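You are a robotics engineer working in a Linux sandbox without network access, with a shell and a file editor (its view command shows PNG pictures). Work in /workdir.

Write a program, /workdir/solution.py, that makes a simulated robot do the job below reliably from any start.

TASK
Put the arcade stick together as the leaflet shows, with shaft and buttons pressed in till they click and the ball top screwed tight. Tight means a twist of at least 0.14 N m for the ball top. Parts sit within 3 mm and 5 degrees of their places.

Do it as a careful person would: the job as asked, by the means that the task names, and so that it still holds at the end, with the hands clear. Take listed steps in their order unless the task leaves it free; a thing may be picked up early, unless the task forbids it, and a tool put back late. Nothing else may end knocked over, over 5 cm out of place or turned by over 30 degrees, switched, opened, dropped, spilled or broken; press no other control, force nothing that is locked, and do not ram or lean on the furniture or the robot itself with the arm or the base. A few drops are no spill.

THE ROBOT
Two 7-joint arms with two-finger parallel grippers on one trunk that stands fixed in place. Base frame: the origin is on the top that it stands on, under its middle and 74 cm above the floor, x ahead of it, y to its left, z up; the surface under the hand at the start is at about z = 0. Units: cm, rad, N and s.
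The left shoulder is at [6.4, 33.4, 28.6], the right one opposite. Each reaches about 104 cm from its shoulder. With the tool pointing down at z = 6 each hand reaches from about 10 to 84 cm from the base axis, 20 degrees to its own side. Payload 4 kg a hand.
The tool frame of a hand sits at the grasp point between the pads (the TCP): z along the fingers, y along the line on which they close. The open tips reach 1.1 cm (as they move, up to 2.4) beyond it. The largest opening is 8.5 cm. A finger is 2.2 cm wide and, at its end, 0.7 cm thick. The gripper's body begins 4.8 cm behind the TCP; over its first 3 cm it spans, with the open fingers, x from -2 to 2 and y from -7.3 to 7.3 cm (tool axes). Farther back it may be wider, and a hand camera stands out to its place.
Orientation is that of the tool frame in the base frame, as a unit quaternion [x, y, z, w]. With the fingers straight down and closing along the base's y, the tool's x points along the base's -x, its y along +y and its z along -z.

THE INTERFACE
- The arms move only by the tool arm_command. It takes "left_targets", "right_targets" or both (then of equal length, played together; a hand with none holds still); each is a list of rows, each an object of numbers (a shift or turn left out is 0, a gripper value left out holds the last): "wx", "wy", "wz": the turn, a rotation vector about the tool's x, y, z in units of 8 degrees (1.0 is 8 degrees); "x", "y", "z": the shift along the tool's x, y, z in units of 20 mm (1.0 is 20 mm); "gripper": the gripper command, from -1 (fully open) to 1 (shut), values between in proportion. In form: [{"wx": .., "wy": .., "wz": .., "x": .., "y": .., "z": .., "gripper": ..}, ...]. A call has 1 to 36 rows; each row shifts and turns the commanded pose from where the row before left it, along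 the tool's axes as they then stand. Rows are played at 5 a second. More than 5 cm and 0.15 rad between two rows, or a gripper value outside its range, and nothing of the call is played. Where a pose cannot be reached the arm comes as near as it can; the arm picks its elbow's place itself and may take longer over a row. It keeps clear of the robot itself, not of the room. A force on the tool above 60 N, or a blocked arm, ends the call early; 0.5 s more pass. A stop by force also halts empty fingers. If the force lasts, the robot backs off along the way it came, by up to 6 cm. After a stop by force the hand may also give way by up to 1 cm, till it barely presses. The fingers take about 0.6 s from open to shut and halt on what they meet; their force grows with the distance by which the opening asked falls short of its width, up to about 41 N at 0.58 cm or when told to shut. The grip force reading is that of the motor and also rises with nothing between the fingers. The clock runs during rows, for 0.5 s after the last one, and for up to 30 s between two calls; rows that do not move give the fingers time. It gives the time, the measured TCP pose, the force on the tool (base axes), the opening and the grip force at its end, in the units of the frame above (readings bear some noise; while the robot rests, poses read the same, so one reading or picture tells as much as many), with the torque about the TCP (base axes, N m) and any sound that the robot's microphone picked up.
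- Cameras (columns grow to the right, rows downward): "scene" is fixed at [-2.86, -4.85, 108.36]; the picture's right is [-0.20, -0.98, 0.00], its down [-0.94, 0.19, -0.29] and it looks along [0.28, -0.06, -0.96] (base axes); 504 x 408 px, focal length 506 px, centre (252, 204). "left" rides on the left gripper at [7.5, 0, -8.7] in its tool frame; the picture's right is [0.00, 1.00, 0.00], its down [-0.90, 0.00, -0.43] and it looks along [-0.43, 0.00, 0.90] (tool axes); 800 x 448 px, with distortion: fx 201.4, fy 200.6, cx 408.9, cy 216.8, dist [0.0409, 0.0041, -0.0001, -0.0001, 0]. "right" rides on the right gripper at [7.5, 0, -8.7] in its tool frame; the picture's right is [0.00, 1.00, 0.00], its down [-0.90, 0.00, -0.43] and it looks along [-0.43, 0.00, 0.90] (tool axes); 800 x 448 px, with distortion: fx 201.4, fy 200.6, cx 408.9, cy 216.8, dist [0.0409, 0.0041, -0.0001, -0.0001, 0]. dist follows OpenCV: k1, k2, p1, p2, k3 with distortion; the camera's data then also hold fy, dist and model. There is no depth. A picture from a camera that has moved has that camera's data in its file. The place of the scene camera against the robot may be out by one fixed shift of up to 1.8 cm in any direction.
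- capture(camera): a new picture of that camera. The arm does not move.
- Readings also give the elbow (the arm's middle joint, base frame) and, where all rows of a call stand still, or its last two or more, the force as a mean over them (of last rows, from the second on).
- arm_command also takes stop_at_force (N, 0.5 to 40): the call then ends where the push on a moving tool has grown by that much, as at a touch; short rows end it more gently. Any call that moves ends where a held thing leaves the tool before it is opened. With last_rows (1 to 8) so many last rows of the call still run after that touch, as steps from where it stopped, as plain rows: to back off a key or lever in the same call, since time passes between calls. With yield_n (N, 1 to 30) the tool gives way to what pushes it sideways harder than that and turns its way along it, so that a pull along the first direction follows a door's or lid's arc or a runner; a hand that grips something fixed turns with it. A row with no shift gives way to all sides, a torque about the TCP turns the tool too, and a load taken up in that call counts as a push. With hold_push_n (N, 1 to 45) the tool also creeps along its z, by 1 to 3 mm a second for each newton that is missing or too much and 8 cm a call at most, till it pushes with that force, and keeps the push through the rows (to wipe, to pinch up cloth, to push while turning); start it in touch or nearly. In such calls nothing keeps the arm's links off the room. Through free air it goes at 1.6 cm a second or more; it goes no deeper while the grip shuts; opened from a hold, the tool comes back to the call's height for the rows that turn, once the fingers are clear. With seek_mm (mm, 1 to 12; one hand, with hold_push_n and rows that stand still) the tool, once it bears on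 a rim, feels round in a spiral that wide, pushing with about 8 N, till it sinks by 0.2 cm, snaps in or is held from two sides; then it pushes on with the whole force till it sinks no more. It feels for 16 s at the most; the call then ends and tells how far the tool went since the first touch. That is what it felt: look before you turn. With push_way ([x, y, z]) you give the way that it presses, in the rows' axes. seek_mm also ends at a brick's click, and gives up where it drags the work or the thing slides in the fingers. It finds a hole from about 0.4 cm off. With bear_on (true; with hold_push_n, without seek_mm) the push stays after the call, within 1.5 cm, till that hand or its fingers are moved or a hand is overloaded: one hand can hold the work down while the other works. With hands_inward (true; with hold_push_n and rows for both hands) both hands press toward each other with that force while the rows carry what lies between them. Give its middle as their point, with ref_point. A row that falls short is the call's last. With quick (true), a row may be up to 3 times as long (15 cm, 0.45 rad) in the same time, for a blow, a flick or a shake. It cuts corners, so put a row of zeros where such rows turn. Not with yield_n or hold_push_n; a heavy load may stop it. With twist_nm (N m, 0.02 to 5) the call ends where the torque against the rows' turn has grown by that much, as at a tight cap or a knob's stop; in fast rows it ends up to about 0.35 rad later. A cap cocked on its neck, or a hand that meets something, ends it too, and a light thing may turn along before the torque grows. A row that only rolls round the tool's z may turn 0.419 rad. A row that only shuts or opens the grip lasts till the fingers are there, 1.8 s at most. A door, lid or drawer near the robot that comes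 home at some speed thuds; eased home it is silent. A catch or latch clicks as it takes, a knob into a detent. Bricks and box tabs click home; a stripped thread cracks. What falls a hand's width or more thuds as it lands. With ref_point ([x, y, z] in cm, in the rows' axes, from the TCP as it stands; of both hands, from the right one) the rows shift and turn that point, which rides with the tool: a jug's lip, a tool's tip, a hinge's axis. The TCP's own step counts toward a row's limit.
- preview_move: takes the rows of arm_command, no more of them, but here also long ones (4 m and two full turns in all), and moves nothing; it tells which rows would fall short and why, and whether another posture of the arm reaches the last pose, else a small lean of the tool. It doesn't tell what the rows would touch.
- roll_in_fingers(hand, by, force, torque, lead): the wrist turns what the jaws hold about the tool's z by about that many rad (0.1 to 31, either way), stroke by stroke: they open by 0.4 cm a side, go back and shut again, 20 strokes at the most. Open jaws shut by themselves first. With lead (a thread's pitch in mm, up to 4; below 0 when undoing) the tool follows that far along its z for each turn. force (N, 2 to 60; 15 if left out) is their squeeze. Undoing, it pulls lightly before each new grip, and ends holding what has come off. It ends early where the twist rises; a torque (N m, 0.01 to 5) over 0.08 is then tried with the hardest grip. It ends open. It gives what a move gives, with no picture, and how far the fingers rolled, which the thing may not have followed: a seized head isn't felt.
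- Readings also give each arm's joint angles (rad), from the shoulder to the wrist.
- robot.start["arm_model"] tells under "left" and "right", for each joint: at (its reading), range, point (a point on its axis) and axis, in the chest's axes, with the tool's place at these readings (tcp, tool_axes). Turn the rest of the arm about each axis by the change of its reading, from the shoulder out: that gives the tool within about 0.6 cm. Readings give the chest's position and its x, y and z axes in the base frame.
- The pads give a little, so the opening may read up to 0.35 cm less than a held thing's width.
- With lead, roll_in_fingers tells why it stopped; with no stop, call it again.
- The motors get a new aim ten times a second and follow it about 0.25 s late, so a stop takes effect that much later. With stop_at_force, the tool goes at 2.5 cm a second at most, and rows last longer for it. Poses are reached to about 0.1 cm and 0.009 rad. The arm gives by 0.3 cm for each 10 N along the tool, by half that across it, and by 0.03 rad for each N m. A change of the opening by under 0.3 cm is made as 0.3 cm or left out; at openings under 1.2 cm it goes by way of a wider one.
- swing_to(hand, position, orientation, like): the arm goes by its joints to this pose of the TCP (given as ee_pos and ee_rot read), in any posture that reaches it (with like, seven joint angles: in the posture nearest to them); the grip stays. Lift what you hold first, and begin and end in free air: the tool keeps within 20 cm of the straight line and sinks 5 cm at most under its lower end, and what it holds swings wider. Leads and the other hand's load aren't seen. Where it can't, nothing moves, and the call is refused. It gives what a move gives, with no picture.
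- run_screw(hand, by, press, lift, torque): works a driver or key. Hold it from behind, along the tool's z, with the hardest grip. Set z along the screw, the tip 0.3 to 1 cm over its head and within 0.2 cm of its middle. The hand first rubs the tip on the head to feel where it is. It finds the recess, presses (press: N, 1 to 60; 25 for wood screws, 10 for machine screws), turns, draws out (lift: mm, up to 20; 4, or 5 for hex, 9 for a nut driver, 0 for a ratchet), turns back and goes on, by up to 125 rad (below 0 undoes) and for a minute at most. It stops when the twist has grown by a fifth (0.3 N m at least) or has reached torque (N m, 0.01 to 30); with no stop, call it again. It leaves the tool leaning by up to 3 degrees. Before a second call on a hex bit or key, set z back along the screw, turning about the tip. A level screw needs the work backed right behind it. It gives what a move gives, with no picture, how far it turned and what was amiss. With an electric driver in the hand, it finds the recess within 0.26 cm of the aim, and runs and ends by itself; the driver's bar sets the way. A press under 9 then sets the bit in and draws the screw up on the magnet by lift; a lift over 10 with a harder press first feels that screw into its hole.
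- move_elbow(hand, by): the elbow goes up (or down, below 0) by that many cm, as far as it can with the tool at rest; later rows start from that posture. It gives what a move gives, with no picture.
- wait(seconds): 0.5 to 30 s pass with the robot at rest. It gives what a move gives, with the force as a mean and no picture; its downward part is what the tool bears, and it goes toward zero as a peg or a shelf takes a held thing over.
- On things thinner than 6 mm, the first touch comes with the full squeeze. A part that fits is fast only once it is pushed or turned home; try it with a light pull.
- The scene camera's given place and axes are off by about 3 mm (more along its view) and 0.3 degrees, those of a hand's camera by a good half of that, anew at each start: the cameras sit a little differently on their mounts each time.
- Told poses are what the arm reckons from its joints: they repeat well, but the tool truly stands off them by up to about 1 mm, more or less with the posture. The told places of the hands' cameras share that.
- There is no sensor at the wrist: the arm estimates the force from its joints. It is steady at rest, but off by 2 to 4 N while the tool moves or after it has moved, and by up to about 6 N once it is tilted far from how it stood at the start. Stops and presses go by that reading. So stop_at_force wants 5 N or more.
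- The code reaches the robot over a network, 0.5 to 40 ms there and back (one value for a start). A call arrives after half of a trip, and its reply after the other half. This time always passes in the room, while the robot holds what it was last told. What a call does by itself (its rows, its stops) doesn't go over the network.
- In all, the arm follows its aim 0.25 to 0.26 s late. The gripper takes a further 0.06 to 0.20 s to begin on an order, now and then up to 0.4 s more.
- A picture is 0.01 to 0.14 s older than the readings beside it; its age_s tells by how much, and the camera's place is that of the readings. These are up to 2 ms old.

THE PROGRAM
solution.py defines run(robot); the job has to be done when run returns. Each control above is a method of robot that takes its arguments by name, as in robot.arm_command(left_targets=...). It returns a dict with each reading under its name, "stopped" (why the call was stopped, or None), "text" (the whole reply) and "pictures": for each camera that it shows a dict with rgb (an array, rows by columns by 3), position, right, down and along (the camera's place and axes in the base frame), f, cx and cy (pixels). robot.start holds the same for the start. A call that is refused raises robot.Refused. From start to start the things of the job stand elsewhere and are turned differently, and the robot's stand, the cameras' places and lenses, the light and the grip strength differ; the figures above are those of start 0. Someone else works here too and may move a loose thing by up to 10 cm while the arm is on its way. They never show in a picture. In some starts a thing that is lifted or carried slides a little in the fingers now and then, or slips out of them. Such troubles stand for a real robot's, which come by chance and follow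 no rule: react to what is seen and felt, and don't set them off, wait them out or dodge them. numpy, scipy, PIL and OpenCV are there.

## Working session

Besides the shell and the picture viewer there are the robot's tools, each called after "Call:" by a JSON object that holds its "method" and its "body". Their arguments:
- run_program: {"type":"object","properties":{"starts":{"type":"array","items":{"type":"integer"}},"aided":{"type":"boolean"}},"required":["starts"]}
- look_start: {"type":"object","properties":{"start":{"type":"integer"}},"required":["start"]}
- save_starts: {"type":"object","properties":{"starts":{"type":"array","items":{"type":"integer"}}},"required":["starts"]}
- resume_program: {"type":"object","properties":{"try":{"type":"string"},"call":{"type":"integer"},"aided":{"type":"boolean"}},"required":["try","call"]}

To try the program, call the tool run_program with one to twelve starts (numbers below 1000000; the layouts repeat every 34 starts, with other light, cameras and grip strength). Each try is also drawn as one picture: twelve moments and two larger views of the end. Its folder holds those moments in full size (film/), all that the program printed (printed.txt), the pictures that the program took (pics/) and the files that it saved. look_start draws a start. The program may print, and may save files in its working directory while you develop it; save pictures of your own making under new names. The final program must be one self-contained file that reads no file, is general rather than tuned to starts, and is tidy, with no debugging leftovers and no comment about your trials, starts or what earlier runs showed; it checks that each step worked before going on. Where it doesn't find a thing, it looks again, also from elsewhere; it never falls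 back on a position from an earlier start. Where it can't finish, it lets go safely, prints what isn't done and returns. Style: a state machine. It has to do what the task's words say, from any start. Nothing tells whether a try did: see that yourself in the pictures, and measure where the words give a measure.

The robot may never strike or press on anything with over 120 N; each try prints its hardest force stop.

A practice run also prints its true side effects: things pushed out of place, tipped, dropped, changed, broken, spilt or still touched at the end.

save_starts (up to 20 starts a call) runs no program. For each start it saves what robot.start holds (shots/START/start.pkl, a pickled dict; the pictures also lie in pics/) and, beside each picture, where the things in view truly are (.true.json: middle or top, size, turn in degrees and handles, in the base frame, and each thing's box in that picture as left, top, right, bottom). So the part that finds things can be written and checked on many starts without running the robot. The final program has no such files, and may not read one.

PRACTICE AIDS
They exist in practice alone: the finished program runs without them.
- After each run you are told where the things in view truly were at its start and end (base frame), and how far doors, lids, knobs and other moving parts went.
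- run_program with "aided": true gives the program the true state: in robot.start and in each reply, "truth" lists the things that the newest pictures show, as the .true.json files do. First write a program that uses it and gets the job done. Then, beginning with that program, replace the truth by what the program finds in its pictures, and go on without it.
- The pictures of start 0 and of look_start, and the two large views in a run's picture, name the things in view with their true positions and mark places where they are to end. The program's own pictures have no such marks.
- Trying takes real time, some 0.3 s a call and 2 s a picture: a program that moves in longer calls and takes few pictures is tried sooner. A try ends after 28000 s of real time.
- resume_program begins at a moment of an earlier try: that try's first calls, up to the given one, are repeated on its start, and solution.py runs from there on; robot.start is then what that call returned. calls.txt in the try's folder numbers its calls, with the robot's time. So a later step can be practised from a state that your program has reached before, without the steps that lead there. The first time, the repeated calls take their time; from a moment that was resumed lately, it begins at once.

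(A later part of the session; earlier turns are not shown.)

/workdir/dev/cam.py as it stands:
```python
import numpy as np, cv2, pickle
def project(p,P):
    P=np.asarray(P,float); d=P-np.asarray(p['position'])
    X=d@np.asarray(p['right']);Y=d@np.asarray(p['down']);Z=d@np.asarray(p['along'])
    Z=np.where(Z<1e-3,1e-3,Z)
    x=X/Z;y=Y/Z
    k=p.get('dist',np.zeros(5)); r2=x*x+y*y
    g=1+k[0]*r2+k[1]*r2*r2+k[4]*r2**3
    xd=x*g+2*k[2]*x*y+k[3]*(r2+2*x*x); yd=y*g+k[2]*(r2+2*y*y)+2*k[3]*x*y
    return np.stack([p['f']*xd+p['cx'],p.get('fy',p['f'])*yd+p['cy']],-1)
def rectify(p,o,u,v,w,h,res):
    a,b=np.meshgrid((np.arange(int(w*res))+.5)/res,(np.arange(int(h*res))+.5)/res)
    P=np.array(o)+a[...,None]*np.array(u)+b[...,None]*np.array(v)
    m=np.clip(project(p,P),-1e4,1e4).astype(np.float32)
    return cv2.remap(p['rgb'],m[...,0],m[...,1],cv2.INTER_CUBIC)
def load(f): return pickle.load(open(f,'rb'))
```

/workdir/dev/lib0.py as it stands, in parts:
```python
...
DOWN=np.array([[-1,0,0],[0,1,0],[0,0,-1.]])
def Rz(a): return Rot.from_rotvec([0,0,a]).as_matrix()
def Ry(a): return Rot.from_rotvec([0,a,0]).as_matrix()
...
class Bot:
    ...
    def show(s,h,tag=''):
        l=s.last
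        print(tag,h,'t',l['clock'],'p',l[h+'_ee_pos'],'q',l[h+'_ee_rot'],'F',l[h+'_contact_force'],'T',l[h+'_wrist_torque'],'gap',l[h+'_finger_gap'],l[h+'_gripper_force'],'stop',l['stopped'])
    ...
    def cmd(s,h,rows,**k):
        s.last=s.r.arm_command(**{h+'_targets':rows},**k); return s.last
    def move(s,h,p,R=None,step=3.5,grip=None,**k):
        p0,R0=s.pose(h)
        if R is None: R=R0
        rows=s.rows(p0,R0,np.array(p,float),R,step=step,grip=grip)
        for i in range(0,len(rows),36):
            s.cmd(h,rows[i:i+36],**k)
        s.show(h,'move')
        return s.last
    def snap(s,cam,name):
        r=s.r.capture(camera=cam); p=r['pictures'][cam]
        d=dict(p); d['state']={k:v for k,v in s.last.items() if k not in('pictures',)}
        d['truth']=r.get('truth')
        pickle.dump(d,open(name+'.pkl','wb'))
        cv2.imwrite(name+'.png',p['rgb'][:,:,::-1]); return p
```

Call:
{"method": "run_program", "body": {"starts": [0], "aided": true}}

```text
start 0: the program ran to its end; ended at 31 s after 35 calls; force stops 0; side effects: none; picture: runs/005_start0/film.png
truly, at the start (base frame, cm): shaft sleeve middle [48.8, -8.3, 1.9], turned -121.0 degrees; dust collar middle [20.0, 20.4, 0.6], turned 111.0 degrees; large arcade button middle [52.0, -43.0, 1.4], turned 36.0 degrees; large arcade button middle [15.6, -36.2, 1.4], turned 90.0 degrees; large arcade button middle [48.6, -31.8, 1.4], turned -52.0 degrees; large arcade button middle [36.2, -28.2, 1.4], turned -134.0 degrees; large arcade button middle [41.9, -44.7, 1.4], turned 118.0 degrees; large arcade button middle [18.6, -46.5, 1.4], turned 55.0 degrees; large arcade button middle [16.2, -3.3, 1.4], turned -51.0 degrees; large arcade button middle [28.7,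 -36.2, 1.4], turned -113.0 degrees; small arcade button middle [47.8, 24.6, 1.4], turned 87.0 degrees; small arcade button middle [47.5, 14.4, 1.4], turned -98.0 degrees; lever shaft middle [41.7, 29.6, 4.5], turned 91.0 degrees; ball top middle [30.7, 16.2, 1.7], turned -34.0 degrees; leaflet middle [62.5, -2.9, 13.3], turned -89.0 degrees; arcade stick case middle [33.5, -3.6, 2.9], turned -90.0 degrees
truly, at the end (base frame, cm): shaft sleeve middle [48.8, -8.3, 1.9], turned -121.0 degrees; dust collar middle [20.0, 20.4, 0.6], turned 111.0 degrees; large arcade button middle [52.0, -43.0, 1.4], turned 36.0 degrees; large arcade button middle [15.6, -36.2, 1.4], turned 90.0 degrees; large arcade button middle [48.6, -31.8, 1.4], turned -52.0 degrees; large arcade button middle [36.2, -28.2, 1.4], turned -134.0 degrees; large arcade button middle [41.9, -44.7, 1.4], turned 118.0 degrees; large arcade button middle [18.6, -46.5, 1.4], turned 55.0 degrees; large arcade button middle [16.2, -3.3, 1.4], turned -51.0 degrees; large arcade button middle [28.7, -36.2, 1.4], turned -113.0 degrees; small arcade button middle [47.8, 24.6, 1.4], turned 87.0 degrees; small arcade button middle [47.5, 14.4, 1.4], turned -98.0 degrees; ball top middle [30.7, 16.2, 1.7], turned -34.0 degrees; peg board middle [38.8, 24.1, 1.3], turned -89.0 degrees; arcade stick case middle [33.5, -3.6, 2.9], turned -90.0 degrees; leaflet middle [62.5, -2.9, 13.3], turned -89.0 degrees
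, -1.5] T [-0.16, 0.36, -0.05] gap 8.52 0.1 stop None
move right t 30.2 p [39.29, -44.83, 7.96] q [0.003, 0.972, 0.001, 0.233] F [1.3, -0.4, -1.5] T [0.19, 0.27, -0.14] gap 8.52 0.1 stop None
move right t 31.0 p [39.3, -44.8, 7.95] q [0.003, 0.972, 0.002, 0.233] F [1.3, -0.4, -1.5] T [0.17, 0.28, -0.14] gap 8.52 0.1 stop None
[{'name': 'shaft sleeve', 'centre': [48.8, -8.3, 1.9], 'size': [1.4, 1.3, 3.8], 'yaw': -121.0, 'tilt': 0, 'foot_top_z': [0.0, 3.8]}, {'name': 'dust collar', 'centre': [20.0, 20.4, 0.6], 'size': [3.8, 3.6, 1.1], 'yaw': 111.0, 'tilt': 0, 'foot_top_z': [0.0, 1.1]}, {'name': 'large arcade button', 'centre': [52.0, -43.0, 1.4], 'size': [3.4, 3.4, 2.8], 'yaw': 36.0, 'tilt': 0, 'foot_top_z': [0.0, 2.8]}, {'name': 'large arcade button', 'centre': [15.6, -36.2, 1.4], 'size': [3.4, 3.4, 2.8], 'yaw': 90.0, 'tilt': 0, 'foot_top_z': [0.0, 2.8]}, {'name': 'large arcade button', 'centre': [48.6, -31.8, 1.4], 'size': [3.4, 3.4, 2.8], 'yaw': -52.0, 'tilt': 0, 'foot_top_z': [0.0, 2.8]}, {'name': 'large arcade button', 'centre': [36.2, -28.2, 1.4], 'size': [3.4, 3.4, 2.8], 'yaw': -134.0, 'tilt': 0, 'foot_top_z': [0.0, 2.8]}, {'name': 'large arcade button', 'centre': [41.9, -44.7, 1.4], 'size': [3.4, 3.4, 2.8], 'yaw': 118.0, 'tilt': 0, 'foot_top_z': [0.0, 2.8]}, {'name': 'large arcade button', 'centre': [18.6, -46.5, 1.4], 'size': [3.4, 3.4, 2.8], 'yaw': 55.0, 'tilt': 0, 'foot_top_z': [0.0, 2.8]}, {'name': 'large arcade button', 'centre': [16.2, -3.3, 1.4], 'size': [3.4, 3.4, 2.8], 'yaw': -51.0, 'tilt': 0, 'foot_top_z': [0.0, 2.8]}, {'name': 'large arcade button', 'centre': [28.7, -36.2, 1.4], 'size': [3.4, 3.4, 2.8], 'yaw': -113.0, 'tilt': 0, 'foot_top_z': [0.0, 2.8]}, {'name': 'small arcade button', 'centre': [47.8, 24.6, 1.4], 'size': [2.8, 2.8, 2.8], 'yaw': 87.0, 'tilt':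 0, 'foot_top_z': [0.0, 2.8]}, {'name': 'small arcade button', 'centre': [47.5, 14.4, 1.4], 'size': [2.8, 2.8, 2.8], 'yaw': -98.0, 'tilt': 0, 'foot_top_z': [0.0, 2.8]}, {'name': 'lever shaft', 'centre': [41.7, 29.6, 4.5], 'size': [0.9, 0.9, 6.9], 'yaw': 91.0, 'tilt': 0, 'foot_top_z': [1.0, 7.9]}, {'name': 'ball top', 'centre': [30.7, 16.2, 1.7], 'size': [3.5, 3.5, 3.4], 'yaw': -34.0, 'tilt': 0, 'foot_top_z': [0.0, 3.4]}, {'name': 'peg board', 'centre': [38.8, 24.1, 1.3], 'size': [17.0, 11.0, 2.6], 'yaw': -89.0, 'tilt': 0, 'foot_top_z': [0.0, 2.6]}, {'name': 'arcade stick case', 'centre': [33.5, -3.6, 2.9], 'size': [30.0, 20.0, 5.8], 'yaw': -90.0, 'tilt': 0, 'foot_top_z': [0.0, 5.8]}]
```

```bash
cd /workdir; cut -c1-200 runs/005_start0/printed.txt | tail -9; cat > dev/mont.py <<'E'
import sys,cv2,numpy as np
# usage: mont.py cols scale crop(x0,y0,x1,y1|-) files...
cols=int(sys.argv[1]); sc=float(sys.argv[2]); crop=sys.argv[3]
ims=[]
for f in sys.argv[4:]:
    im=cv2.imread(f)
    if crop!='-':
        x0,y0,x1,y1=map(int,crop.split(',')); im=im[y0:y1,x0:x1]
    im=cv2.resize(im,None,fx=sc,fy=sc,interpolation=cv2.INTER_CUBIC if sc>1 else cv2.INTER_AREA)
    cv2.putText(im,f.split('/')[-1][:-4],(3,14),0,.5,(255,0,255),1); ims.append(im)
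h=max(i.shape[0] for i in ims); w=max(i.shape[1] for i in ims)
ims=[cv2.copyMakeBorder(i,0,h-i.shape[0],0,w-i.shape[1],0) for i in ims]
while len(ims)%cols: ims.append(ims[0]*0)
cv2.imwrite('/workdir/m.png',np.vstack([np.hstack(ims[r:r+cols]) for r in range(0,len(ims),cols)]))
E
cd runs/005_start0; python3 ../../dev/mont.py 3 1.3 210,0,610,300 c0.png c1.png c3.png s0.png s1.png s2.png d0.png b0.png r1.png
```

```text
move left t 21.4 p [32.06, 16.92, 13.95] q [0.0, 1.0, 0.0, -0.003] F [-1.2, -1.6, 1.1] T [0.23, -0.08, -0.05] gap 8.52 0.0 stop None
move left t 22.3 p [31.98, 16.96, 6.96] q [0.0, 1.0, 0.002, 0.001] F [-0.2, 1.1, 0.7] T [-0.19, 0.09, 0.08] gap 8.52 0.0 stop None
move left t 23.7 p [32.0, 17.14, 20.08] q [0.002, 1.0, -0.001, 0.001] F [-0.9, 0.7, 1.0] T [-0.08, -0.13, -0.12] gap 8.52 0.1 stop None
move right t 25.4 p [41.98, -44.7, 10.03] q [0.0, 1.0, 0.0, -0.001] F [0.0, -0.5, -1.2] T [0.1, 0.06, 0.01] gap 8.52 0.0 stop None
move right t 26.4 p [42.0, -44.66, 4.98] q [-0.001, 1.0, 0.0, -0.001] F [1.3, -0.4, -0.1] T [0.16, 0.22, -0.13] gap 8.52 0.0 stop None
move right t 27.6 p [41.96, -44.67, 12.08] q [0.0, 1.0, 0.0, 0.004] F [1.4, -0.1, -1.5] T [-0.16, 0.36, -0.05] gap 8.52 0.1 stop None
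move right t 30.2 p [39.29, -44.83, 7.96] q [0.003, 0.972, 0.001, 0.233] F [1.3, -0.4, -1.5] T [0.19, 0.27, -0.14] gap 8.52 0.1 stop None
move right t 31.0 p [39.3, -44.8, 7.95] q [0.003, 0.972, 0.002, 0.233] F [1.3, -0.4, -1.5] T [0.17, 0.28, -0.14] gap 8.52 0.1 stop None
[{'name': 'shaft sleeve', 'centre': [48.8, -8.3, 1.9], 'size': [1.4, 1.3, 3.8], 'yaw': -121.0, 'tilt': 0, 'foot_top_z': [0.0, 3.8]}, {'name': 'dust collar', 'centre': [20.0, 20.4, 0.6], 'size': [3.8, 
```

View /workdir/m.png

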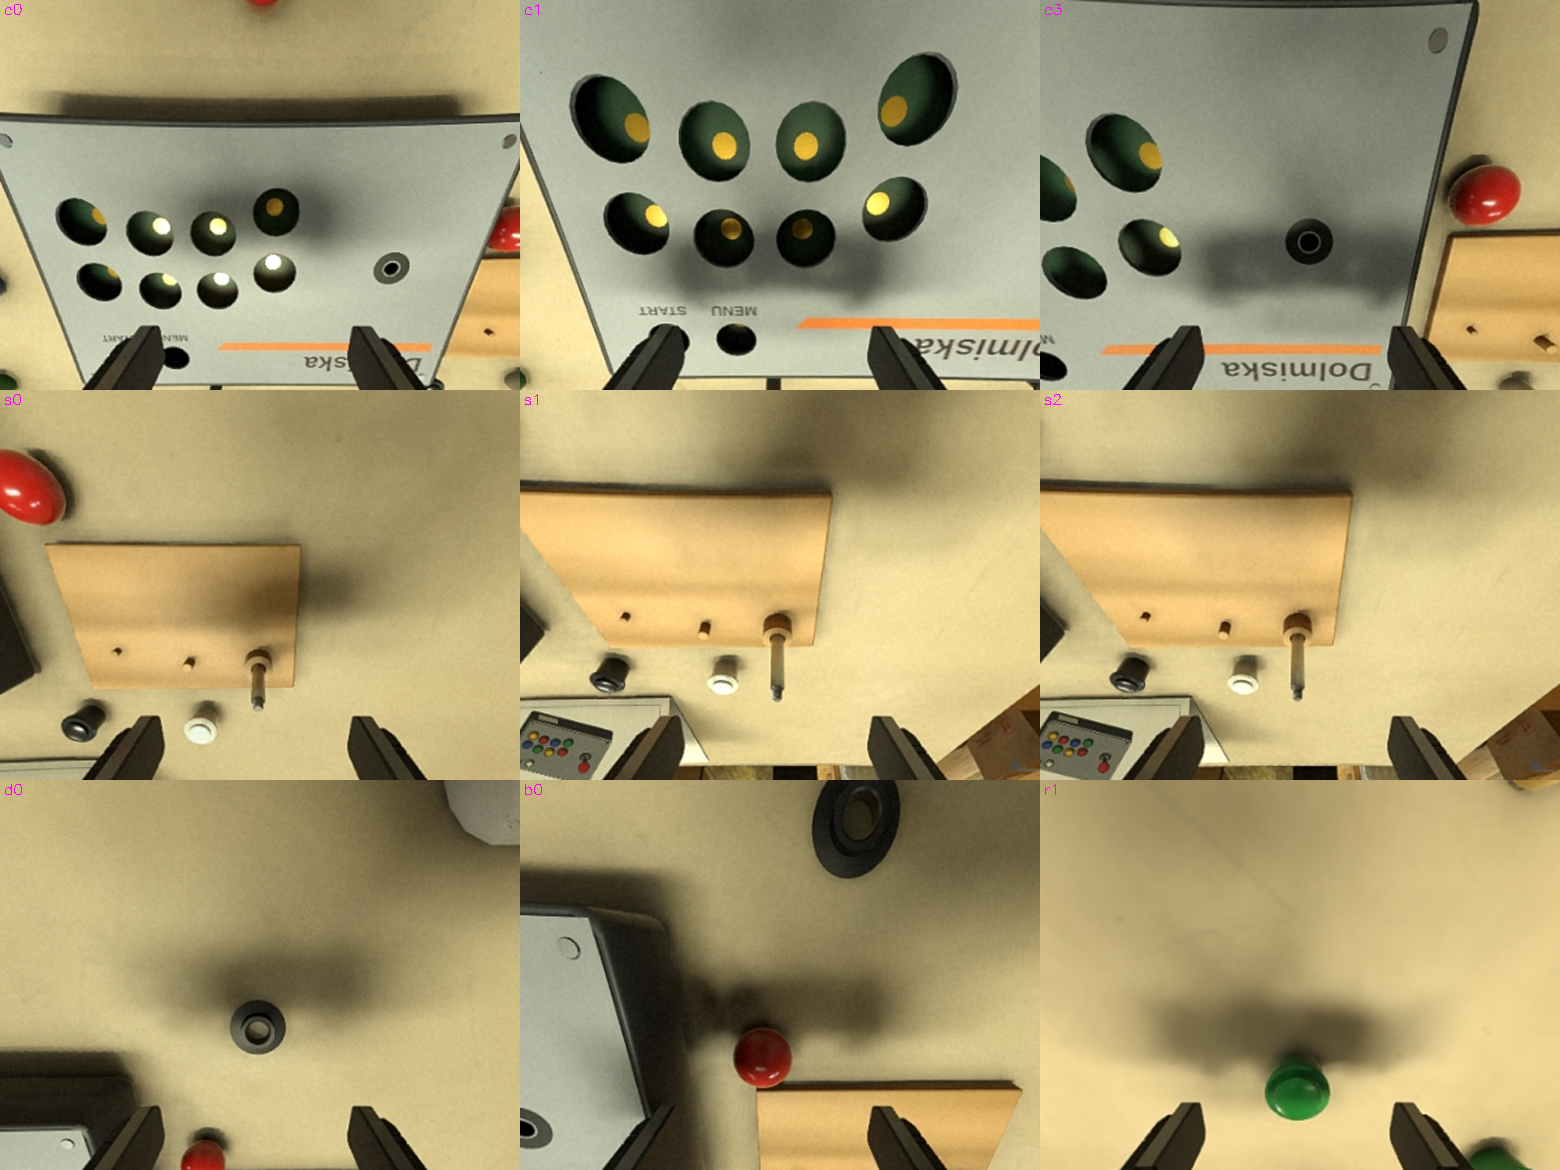

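```bash
cd /workdir; python3 - <<'E'
import sys; sys.path.insert(0,'dev')
from cam import *
p=load('runs/005_start0/c0.pkl'); print({k:v for k,v in p.items() if k not in('rgb','state','truth')})
# case frame: u to the right (-y), v up the picture (+x)
res=25
outs=[]
for n in ['c0','c1','c3']:
    p=load(f'runs/005_start0/{n}.pkl')
    im=rectify(p,[33.5+11,-3.6+16,5.8],[0,-1,0],[-1,0,0],32,22,res)
    g=cv2.cvtColor(im,cv2.COLOR_RGB2GRAY)
    m=(g<70).astype(np.uint8)
    cs,_=cv2.findContours(m,cv2.RETR_EXTERNAL,cv2.CHAIN_APPROX_NONE)
    cs,_=cv2.findContours(m,cv2.RETR_LIST,cv2.CHAIN_APPROX_NONE)
    print(n)
    for c in cs:
        a=cv2.contourArea(c)
        if 2<a/res**2<9:
            (x,y),r=cv2.minEnclosingCircle(c)
            if a/(np.pi*r*r)>.8: print('  u %.2f v %.2f d %.2f'%((x+.5)/res-16,11-(y+.5)/res,2*r/res))
    outs.append(im)
cv2.imwrite('m.png',np.hstack(outs[:2])[:,:,::-1])
E
```

```text
{'position': array([25.45, -3.62, 22.73]), 'right': array([-4.e-04,  1.e+00, -1.e-04]), 'down': array([9.021e-01, 4.000e-04, 4.314e-01]), 'along': array([ 4.315e-01,  1.000e-04, -9.021e-01]), 'f': 201.4, 'cx': 408.9, 'cy': 216.8, 'fy': 200.6, 'dist': array([ 0.0409,  0.0041, -0.0001, -0.0001,  0.    ]), 'model': 'radial', 'age_s': 0.028}
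c0
  u -1.07 v -4.86 d 3.07
  u 11.27 v -4.15 d 2.94
  u 11.29 v 0.08 d 2.94
c1
  u -1.13 v -4.84 d 2.99
  u 11.25 v -4.14 d 2.98
  u 3.00 v -3.42 d 2.99
  u -9.21 v -1.02 d 2.36
  u 7.12 v 0.83 d 3.07
  u 3.01 v 0.81 d 3.06
  u 6.94 v 7.02 d 2.36
c3
  u -1.05 v -4.83 d 3.00
  u 7.18 v -3.42 d 2.97
  u 3.07 v -3.42 d 2.98
  u -9.09 v -0.99 d 2.50
  u -1.06 v -0.60 d 3.00
  u 11.30 v 0.10 d 2.97
  u 7.19 v 0.80 d 2.98
  u 3.07 v 0.80 d 2.97
  u 11.01 v 7.03 d 2.36
  u 6.99 v 7.02 d 2.35
```

View /workdir/m.png

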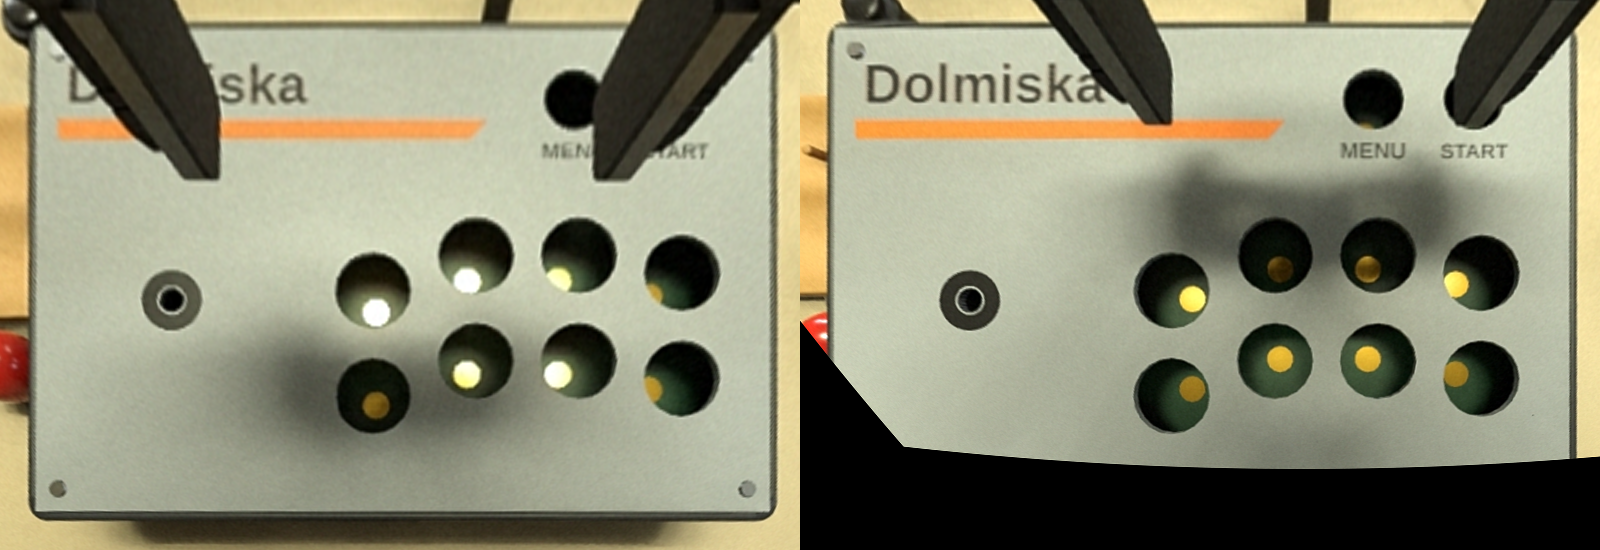

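```bash
cd /workdir; cat > dev/kin.py <<'E'
import numpy as np
from scipy.spatial.transform import Rotation as Rot
def rodr(a,t):
    K=np.array([[0,-a[2],a[1]],[a[2],0,-a[0]],[-a[1],a[0],0]])
    return np.eye(3)+np.sin(t)*K+(1-np.cos(t))*K@K
class Kin:
    def __init__(s,start,h):
        m=start['arm_model'][h]; c=np.array(start['chest position']); A=np.array(start['chest axes']).T
        s.q0=np.array(m['at']); s.rng=np.array(m['range'])
        s.pt=np.array(m['point'])@A.T+c; s.ax=np.array(m['axis'])@A.T; s.ax/=np.linalg.norm(s.ax,axis=1)[:,None]
        s.tcp=A@np.array(m['tcp'])+c; s.R0=A@np.array(m['tool_axes']).T
    def fk(s,q):
        R=np.eye(3); t=np.zeros(3); P=[];Ax=[]
        for i in range(7):
            P.append(R@s.pt[i]+t); Ax.append(R@s.ax[i])
            Ri=rodr(s.ax[i],q[i]-s.q0[i]); t=t+R@(s.pt[i]-Ri@s.pt[i]); R=R@Ri
        return R@s.tcp+t,R@s.R0,np.array(P),np.array(Ax)
    def ik(s,p,R,q,it=60,m=0.03):
        q=np.array(q,float)
        for _ in range(it):
            t,Rt,P,A=s.fk(q)
            e=np.r_[p-t,30*Rot.from_matrix(R@Rt.T).as_rotvec()]
            if np.linalg.norm(e)<0.02: return q,True
            J=np.r_[np.cross(A,t-P).T,30*A.T]
            free=np.ones(7,bool)
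            for _ in range(3):
                Jf=J*free
                dq=Jf.T@np.linalg.solve(Jf@Jf.T+4*np.eye(6),e)
                hit=((q<=s.rng[:,0]+m)&(dq<0))|((q>=s.rng[:,1]-m)&(dq>0))
                if not hit.any(): break
                free&=~hit
            dq*=min(1,0.4/max(1e-9,abs(dq).max()))
            q=np.clip(q+dq,s.rng[:,0]+m,s.rng[:,1]-m)
        return q,False
E
python3 - <<'E'
import sys; sys.path.insert(0,'dev')
from cam import *; from kin import *; from lib0 import *; from truth import *
s=load('shots/0/start.pkl')
K={h:Kin(s,h) for h in('left','right')}
for h in K:
    k=K[h]; print(h,np.linalg.norm(np.diff(np.r_[k.pt,[k.tcp]],axis=0),axis=1))
for n in['r2','s1','s2']:
    st=load(f'runs/005_start0/{n}.pkl')['state']; h='right' if n[0]=='r' else 'left'
    print(st[h+'_joint angles'],K[h].fk(st[h+'_joint angles'])[0],st[h+'_ee_pos']); print(st['text'][-300:])
# min inward tilt for right arm by horizontal distance from the shoulder
k=K['right']
for d in [6,8,10,12,14,16,18,20,22,24,26,28,30]:
  out=[]
  for z in (4,10,16):
    ok=[]
    for tilt in range(0,50,5):
        p=np.array([6+d,-33,z]); R=Ry(np.radians(tilt))@DOWN
        best=None
        for q3 in (0,.6,1.2,1.8):
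            q,f=k.ik(p,R,[-q3*.8,.3+q3*.4,q3,2.2,-q3*.5,1,1.57])
            if f: best=q;break
        if best is not None: ok.append(tilt)
    out.append((ok[0],ok[-1]) if ok else None)
  print(d,out)
E
```

```text
left [12.84128109 21.05730327 21.03673741 20.85520004 10.59374899 16.75000597
 14.20000704]
right [12.84135896 21.05093367 21.04475966 20.84656712 10.59549507 16.74001195
 14.21000704]
[-1.264, 0.7, -1.005, 2.529, -0.929, -0.44, -1.672] [ 39.32289219 -44.84333673   7.97643877] [39.29, -44.83, 7.96]
out of reach, approached as far as the arm can: row 5 (row 5: joint 4 at its end (1 is at the shoulder); short by 1.2 cm and 0.105 rad)
right joints allow a turn about the tool's z of: [1.745, -5.061]
chest position: [0.0, -0.01, 28.58]
chest axes: [[1.0, 0.0, 0.0], [0.0, 1.0, 0.0], [0.0, 0.0, 1.0]]
[-0.798, 0.778, -1.497, 2.532, 1.625, 0.97, 1.285] [39.07232303 29.57987797 12.06693647] [39.06, 29.55, 12.05]
gap: 8.52
right_gripper_force: 0.1
right_joint angles: [-0.003, 0.351, 0.634, 1.649, -0.218, 1.215, -2.456]
right_elbow: [20.8, -33.7, 68.01]
left joints allow a turn about the tool's z of: [0.0, 0.0]
chest position: [0.0, -0.01, 28.58]
chest axes: [[1.0, 0.0, 0.0], [0.0, 1.0, 0.0], [0.0, 0.0, 1.0]]
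[-0.798, 0.778, -1.497, 2.529, 1.62, 0.97, 1.29] [39.09241116 29.58166154 12.07187681] [39.12, 29.54, 12.09]
8.52
right_gripper_force: 0.1
right_joint angles: [-0.003, 0.349, 0.634, 1.649, -0.218, 1.215, -2.456]
right_elbow: [20.8, -33.7, 68.01]
left joints allow a turn about the tool's z of: [1.745, -4.363]
chest position: [0.0, -0.01, 28.58]
chest axes: [[1.0, 0.0, 0.0], [0.0, 1.0, 0.0], [0.0, 0.0, 1.0]]
6 [(40, 45), (40, 45), (25, 45)]
8 [(35, 45), (30, 45), (20, 45)]
10 [(30, 45), (25, 45), (20, 45)]
12 [(25, 45), (20, 45), (15, 45)]
14 [(20, 45), (20, 45), (10, 45)]
16 [(20, 45), (15, 45), (5, 45)]
18 [(15, 45), (10, 45), (5, 45)]
20 [(10, 45), (5, 45), (0, 45)]
22 [(5, 45), (0, 45), (0, 45)]
24 [(5, 45), (0, 45), (0, 45)]
26 [(0, 45), (0, 45), (0, 45)]
28 [(0, 45), (0, 45), (0, 45)]
30 [(0, 45), (0, 45), (0, 45)]
```

```bash
cd /workdir; cat >> dev/lib0.py <<'E'
    def grip(s,h,w):
        s.cmd(h,[dict(gripper=float(np.clip(1-2*w/8.5,-1,1)))]); s.show(h,'grip %.2f'%w)
    def swing(s,h,p,R,like=None):
        k={} if like is None else dict(like=list(like))
        s.last=s.r.swing_to(hand=h,position=[float(x) for x in p],orientation=[float(x) for x in Rot.from_matrix(R).as_quat()],**k); s.show(h,'swing'); print('   ',s.last[h+'_joint angles'])
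E
cat dev/lib0.py > solution.py; cat >> solution.py <<'E'
def run(robot):
    b=Bot(robot)
    # right looks, left holds
    RV=np.array([[0,0,1],[1,0,0],[0,1,0.]]).T
    b.move('right',[40,-40,28]); 
    b.move('left',[38,20,28])
    b.swing('right',[38,-8,16.5],RV)
    RH=Rz(-np.pi/2)@DOWN   # left camera on the +y side
    def inspect(name,p,zt,w,R=DOWN):
        b.move('left',[p[0],p[1],20],R); b.grip('left',w)
        b.move('left',[p[0],p[1],zt]); b.grip('left',0)
        b.snap('left',name+'_grip')
        b.move('left',[p[0],p[1],24]); b.move('left',[38,14,28],RH)
        b.move('left',[38,0,27],RH); b.snap('right',name+'_far'); b.snap('left',name+'_held')
        b.move('left',[38,-9,27],RH); b.snap('right',name+'_side')
        b.move('left',[38,-10,33],RH); b.snap('right',name+'_under')
        b.move('left',[38,14,28],RH)
        b.move('left',[p[0],p[1],20],R)
        if name!='shaft':
            b.move('left',[p[0],p[1],zt+.1]); b.grip('left',w);b.move('left',[p[0],p[1],20])
    b.move('left',[38,8,27],RH); b.snap('right','hand_open')
    b.move('left',[38,8,27],DOWN); b.snap('right','hand_side')
    inspect('small',(47.8,24.6),3.9,5)
    inspect('sleeve',(48.8,-8.3),4.6,4) if 0 else None
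    inspect('ball',(30.7,16.2),3.3,5.5,Rz(-np.pi/2)@DOWN)
    inspect('shaft',(41.7,29.6),8.3,4)
E
```

```text
(no output)
```

Call:
{"method": "run_program", "body": {"starts": [0]}}

```text
start 0: the program ran to its end; ended at 89 s after 61 calls; force stops 0; side effects: stick shaft is still touched; picture: runs/006_start0/film.png
truly, at the start (base frame, cm): shaft sleeve middle [48.8, -8.3, 1.9], turned -121.0 degrees; dust collar middle [20.0, 20.4, 0.6], turned 111.0 degrees; large arcade button middle [52.0, -43.0, 1.4], turned 36.0 degrees; large arcade button middle [15.6, -36.2, 1.4], turned 90.0 degrees; large arcade button middle [48.6, -31.8, 1.4], turned -52.0 degrees; large arcade button middle [36.2, -28.2, 1.4], turned -134.0 degrees; large arcade button middle [41.9, -44.7, 1.4], turned 118.0 degrees; large arcade button middle [18.6, -46.5, 1.4], turned 55.0 degrees; large arcade button middle [16.2, -3.3, 1.4], turned -51.0 degrees; large arcade button middle [28.7, -36.2, 1.4], turned -113.0 degrees; small arcade button middle [47.8, 24.6, 1.4], turned 87.0 degrees; small arcade button middle [47.5, 14.4, 1.4], turned -98.0 degrees; lever shaft middle [41.7, 29.6, 4.5], turned 91.0 degrees; ball top middle [30.7, 16.2, 1.7], turned -34.0 degrees; leaflet middle [62.5, -2.9, 13.3], turned -89.0 degrees; arcade stick case middle [33.5, -3.6, 2.9], turned -90.0 degrees
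truly, at the end (base frame, cm): shaft sleeve middle [48.8, -8.3, 1.9], turned -121.0 degrees; dust collar middle [20.0, 20.4, 0.6], turned 111.0 degrees; large arcade button middle [52.0, -43.0, 1.4], turned 36.0 degrees; large arcade button middle [15.6, -36.2, 1.4], turned 90.0 degrees; large arcade button middle [48.6, -31.8, 1.4], turned -52.0 degrees; large arcade button middle [36.2, -28.2, 1.4], turned -134.0 degrees; large arcade button middle [18.6, -46.5, 1.4], turned 55.0 degrees; large arcade button middle [16.2, -3.3, 1.4], turned -51.0 degrees; large arcade button middle [28.7, -36.2, 1.4], turned -113.0 degrees; small arcade button middle [47.8, 24.6, 1.4], turned 87.0 degrees; small arcade button middle [47.5, 14.4, 1.4], turned -98.0 degrees; lever shaft middle [41.8, 29.6, 16.5], turned 91.0 degrees; ball top middle [30.7, 16.2, 1.7], turned -34.0 degrees; arcade stick case middle [33.5, -3.6, 2.9], turned -90.0 degrees; peg board middle [38.8, 24.1, 1.3], turned -89.0 degrees; leaflet middle [62.5, -2.9, 13.3], turned -89.0 degrees
3.48 41.2 stop None
move left t 55.7 p [37.97, -9.06, 26.93] q [0.708, 0.706, 0.001, -0.001] F [0.3, 1.9, 1.0] T [-0.31, 0.22, -0.09] gap 3.48 41.0 stop None
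move left t 56.7 p [37.82, -9.74, 32.34] q [0.706, 0.708, 0.0, 0.004] F [0.0, 1.2, -0.9] T [-0.04, 0.16, -0.18] gap 3.48 40.8 stop None
move left t 59.5 p [38.01, 13.8, 28.01] q [0.705, 0.709, 0.001, -0.001] F [-0.9, 1.0, 0.8] T [-0.08, 0.04, 0.05] gap 3.48 41.0 stop None
move left t 60.9 p [30.72, 16.24, 19.99] q [0.708, 0.707, -0.003, -0.001] F [-0.3, 0.7, 0.8] T [-0.09, 0.06, 0.08] gap 3.48 41.5 stop None
move left t 63.2 p [30.73, 16.29, 3.41] q [0.708, 0.706, 0.0, 0.001] F [-0.5, -0.3, -0.5] T [0.04, -0.01, 0.05] gap 3.48 40.9 stop None
grip 5.50 left t 64.3 p [30.72, 16.29, 3.41] q [0.708, 0.706, 0.0, 0.001] F [-0.4, -0.4, -0.3] T [0.06, 0.0, 0.04] gap 5.56 0.0 stop None
move left t 66.0 p [30.77, 16.19, 20.08] q [0.708, 0.706, 0.0, 0.001] F [-1.7, -0.1, 0.8] T [0.02, -0.14, -0.18] gap 5.56 0.1 stop None
move left t 69.9 p [41.58, 29.54, 19.9] q [-0.001, 1.0, -0.002, -0.002] F [-1.2, -0.1, 1.1] T [-0.06, -0.06, -0.14] gap 5.56 0.0 stop None
grip 4.00 left t 70.8 p [41.58, 29.54, 19.9] q [-0.001, 1.0, -0.002, -0.002] F [-1.2, -0.2, 1.0] T [-0.05, -0.06, -0.13] gap 4.08 0.1 stop None
move left t 72.9 p [41.75, 29.81, 8.26] q [-0.001, 1.0, -0.002, -0.002] F [-0.1, -0.7, 3.0] T [0.12, 0.01, -0.01] gap 4.08 0.1 stop None
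grip 0.00 left t 74.0 p [41.75, 29.81, 8.25] q [-0.001, 1.0, -0.002, -0.002] F [-0.3, -0.8, 2.9] T [0.12, -0.01, 0.0] gap 0.88 41.1 stop None
move left t 76.3 p [41.71, 29.53, 23.94] q [-0.001, 1.0, -0.002, -0.002] F [1.4, -2.5, 0.4] T [0.4, 0.34, -0.03] gap 0.88 40.3 stop None
move left t 79.5 p [38.01, 13.97, 27.95] q [0.706, 0.708, 0.001, -0.001] F [-0.9, 1.9, 0.4] T [-0.27, -0.02, 0.02] gap 0.88 40.6 stop None
move left t 81.1 p [37.93, -0.01, 26.92] q [0.706, 0.708, 0.001, -0.001] F [0.2, 0.1, 0.8] T [0.04, 0.18, 0.08] gap 0.88 40.8 stop None
move left t 82.4 p [37.95, -8.99, 27.04] q [0.709, 0.705, 0.001, 0.0] F [0.5, 1.1, 1.2] T [-0.16, 0.2, -0.01] gap 0.88 40.1 stop None
move left t 83.4 p [37.87, -9.78, 32.1] q [0.706, 0.708, -0.001, 0.0] F [-0.8, 0.1, -1.2] T [0.02, 0.02, -0.03] gap 0.88 41.1 stop None
move left t 85.4 p [37.99, 14.06, 27.86] q [0.707, 0.708, -0.003, 0.004] F [-0.4, 0.0, -0.4] T [0.07, -0.03, -0.01] gap 0.88 40.9 stop None
move left t 89.3 p [41.82, 29.59, 20.27] q [0.0, 1.0, 0.004, -0.001] F [-1.9, -1.2, 1.2] T [0.17, -0.28, -0.05] gap 0.88 41.7 stop None
```

```bash
cd /workdir; grep -E "swing|grip|^ " runs/006_start0/printed.txt | cut -c1-170; cd runs/006_start0; python3 ../../dev/mont.py 2 1 - hand_open.png hand_side.png small_far.png small_side.png shaft_side.png ball_under.png
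```

```text
swing right t 8.2 p [38.01, -7.96, 16.48] q [0.5, 0.5, 0.5, -0.5] F [-0.3, 1.2, -0.8] T [0.12, 0.12, -0.12] gap 8.52 0.0 stop None
    [-0.127, 1.103, 0.075, 2.203, -1.401, 1.609, -2.967]
grip 5.00 left t 17.8 p [47.88, 24.59, 20.12] q [0.0, 1.0, 0.001, -0.002] F [-1.7, 1.7, 1.6] T [-0.27, -0.23, 0.01] gap 5.04 0.0 stop None
grip 0.00 left t 21.1 p [47.82, 24.65, 3.9] q [0.0, 1.0, 0.001, -0.002] F [-1.9, 0.6, 1.5] T [-0.12, -0.26, 0.09] gap 2.72 40.5 stop None
grip 5.00 left t 39.4 p [47.82, 24.62, 3.98] q [0.0, 1.0, 0.001, -0.002] F [0.5, -1.8, 0.1] T [0.32, 0.14, 0.03] gap 4.97 0.1 stop None
grip 5.50 left t 45.8 p [30.74, 16.09, 19.99] q [0.708, 0.707, 0.002, 0.001] F [1.3, 1.1, 2.5] T [-0.14, 0.28, 0.03] gap 5.49 0.0 stop None
grip 0.00 left t 49.2 p [30.73, 16.22, 3.39] q [0.708, 0.707, 0.002, 0.001] F [-0.7, 1.8, 1.3] T [-0.27, 0.14, 0.08] gap 3.48 40.3 stop None
grip 5.50 left t 64.3 p [30.72, 16.29, 3.41] q [0.708, 0.706, 0.0, 0.001] F [-0.4, -0.4, -0.3] T [0.06, 0.0, 0.04] gap 5.56 0.0 stop None
grip 4.00 left t 70.8 p [41.58, 29.54, 19.9] q [-0.001, 1.0, -0.002, -0.002] F [-1.2, -0.2, 1.0] T [-0.05, -0.06, -0.13] gap 4.08 0.1 stop None
grip 0.00 left t 74.0 p [41.75, 29.81, 8.25] q [-0.001, 1.0, -0.002, -0.002] F [-0.3, -0.8, 2.9] T [0.12, -0.01, 0.0] gap 0.88 41.1 stop None
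```

View /workdir/m.png

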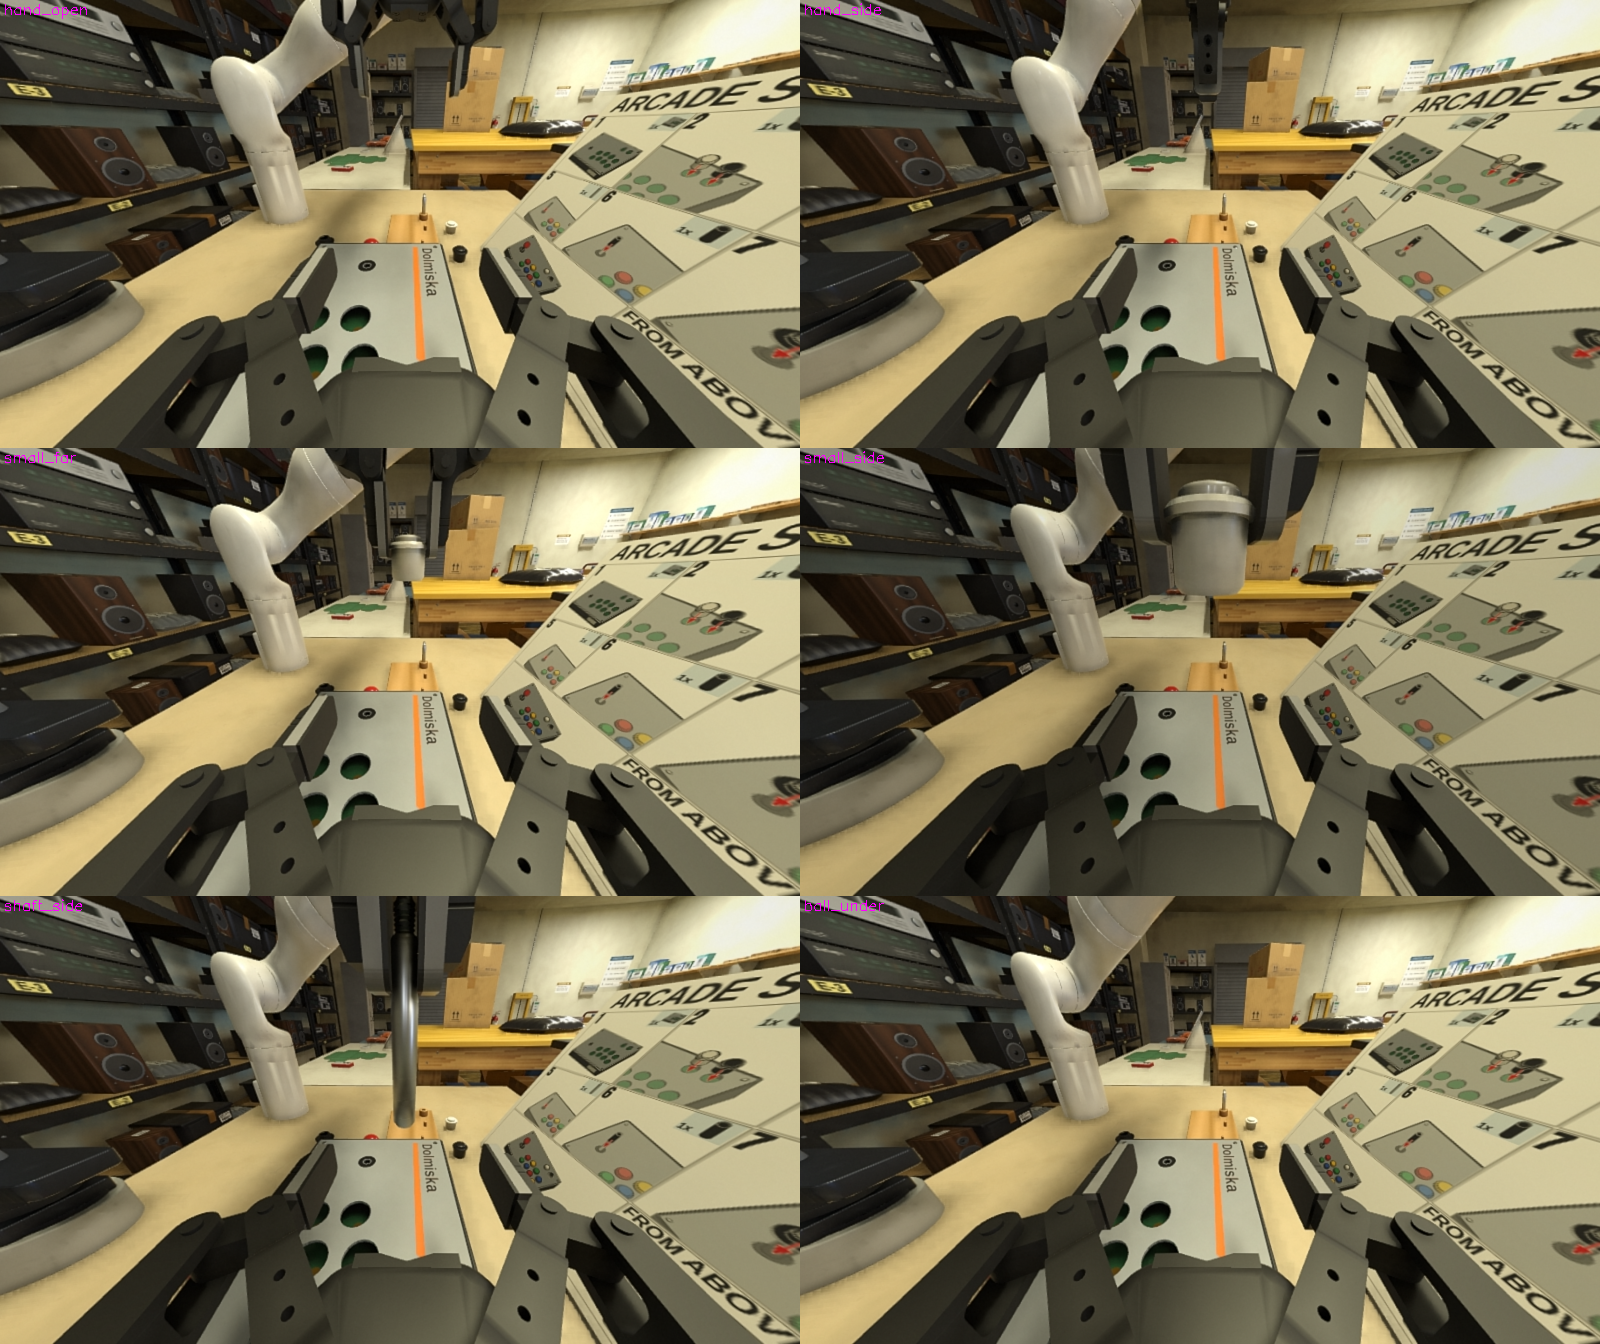

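```bash
cd /workdir; cat > dev/side.py <<'E'
import sys; sys.path.insert(0,'/workdir/dev')
from cam import *
def side(f,w=7,up=1,dn=7,res=60):
    p=load(f); t=np.array(p['state']['left_ee_pos'])
    im=rectify(p,t+[-w/2,0,up],[1,0,0],[0,0,-1],w,up+dn,res).copy()
    im=(255*(im/255.)**.6).astype(np.uint8)
    for k in range(-up,dn):
        y=int((k+up)*res); cv2.line(im,(0,y),(20,y),(0,255,255)); cv2.putText(im,str(k),(22,y+5),0,.4,(0,255,255))
        cv2.line(im,(0,y+res//2),(10,y+res//2),(0,255,255))
    for k in range(-3,4): cv2.line(im,(int((w/2+k)*res),0),(int((w/2+k)*res),15),(0,255,255))
    return im
if __name__=='__main__':
    cv2.imwrite('/workdir/m.png',np.hstack([side(f,w=6,dn=8,up=1) for f in sys.argv[1:]])[:,:,::-1])
E
cd runs/006_start0; python3 ../../dev/mont.py 3 2.5 320,150,500,330 small_held.png shaft_held.png ball_held.png; cp ../../m.png ../../m1.png; python3 ../../dev/side.py small_side.pkl shaft_side.pkl ball_side.pkl ball_far.pkl
```

```text
(no output)
```

View /workdir/m.png

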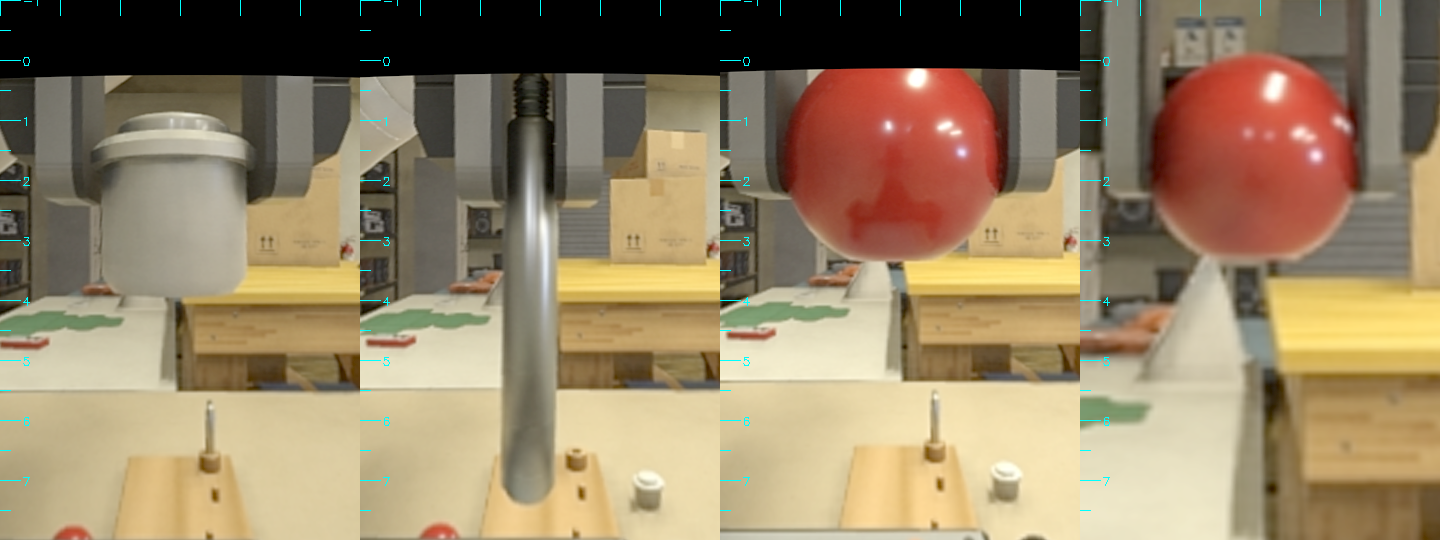

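View /workdir/m1.png

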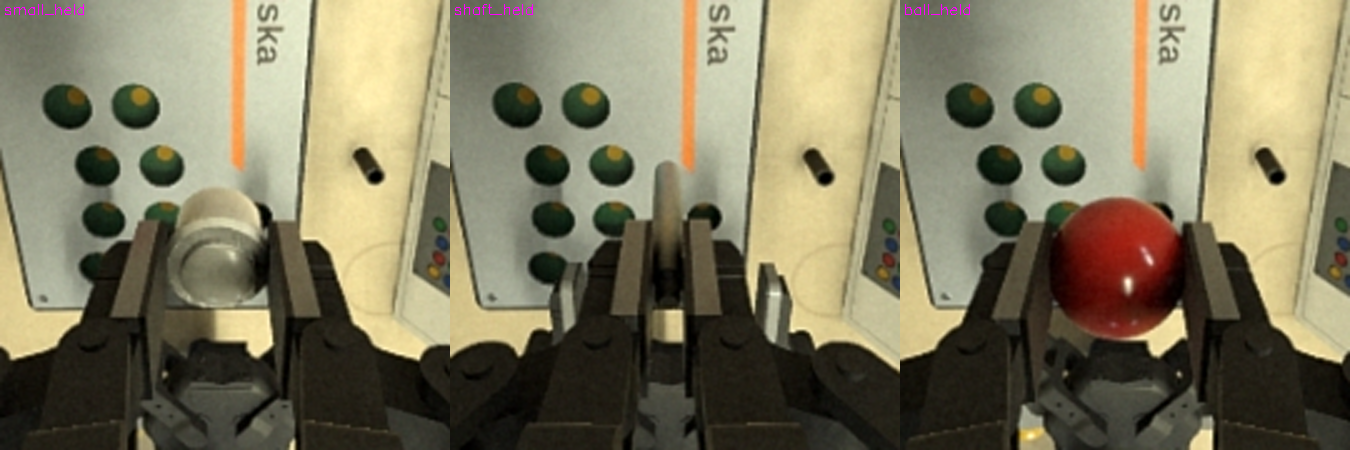

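```bash
cd /workdir; cat dev/lib0.py > solution.py; cat >> solution.py <<'E'
def run(robot):
    b=Bot(robot); h='left'
    b.move(h,[47.8,24.6,20],DOWN); b.grip(h,4.5)
    for i in range(3): b.cmd(h,[dict(x=0)]); b.show(h,'zero')
    for i in range(4): b.cmd(h,[dict(y=0.025)]); b.show(h,'+0.05y')
    for i in range(4): b.cmd(h,[dict(y=-0.025)]); b.show(h,'-0.05y')
    b.move(h,[47.8,24.6,4.1],DOWN)
    for i in range(3): b.move(h,[47.8,24.6,4.1],DOWN)
    b.grip(h,0)
    b.move(h,[47.8,24.6,14],DOWN)
    b.move(h,[40.5,-10.6,11],DOWN)
    for i in range(2): b.move(h,[40.5,-10.6,10.3],DOWN)
    b.snap(h,'above')
    for i in range(3):
        b.cmd(h,[dict(z=.25)],stop_at_force=8); b.show(h,'down')
    b.grip(h,4); print(b.last['text'][-200:])
    b.snap(h,'rel')
    b.move(h,[40.5,-10.6,12.5],DOWN); b.grip(h,0);  b.snap(h,'rel2')
    print([t for t in robot.capture(camera='left')['truth'] if 'small' in t['name']])
    b.cmd(h,[dict(z=.25)]*10,stop_at_force=6); b.show(h,'touch'); print(b.last['text'][-300:])
    for i in range(12):
        b.cmd(h,[dict(z=.075)]); b.show(h,'push'); print([l for l in b.last['text'].split('\n') if not l.startswith(('left_','right_','chest','clock','left joints'))], [k for k in b.last if not k.startswith(('left','right','chest'))])
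        if b.last[h+'_contact_force'][2]>42: break
    b.move(h,[40.5,-10.6,12.5],DOWN);  b.snap(h,'done')
E
```

```text
(no output)
```

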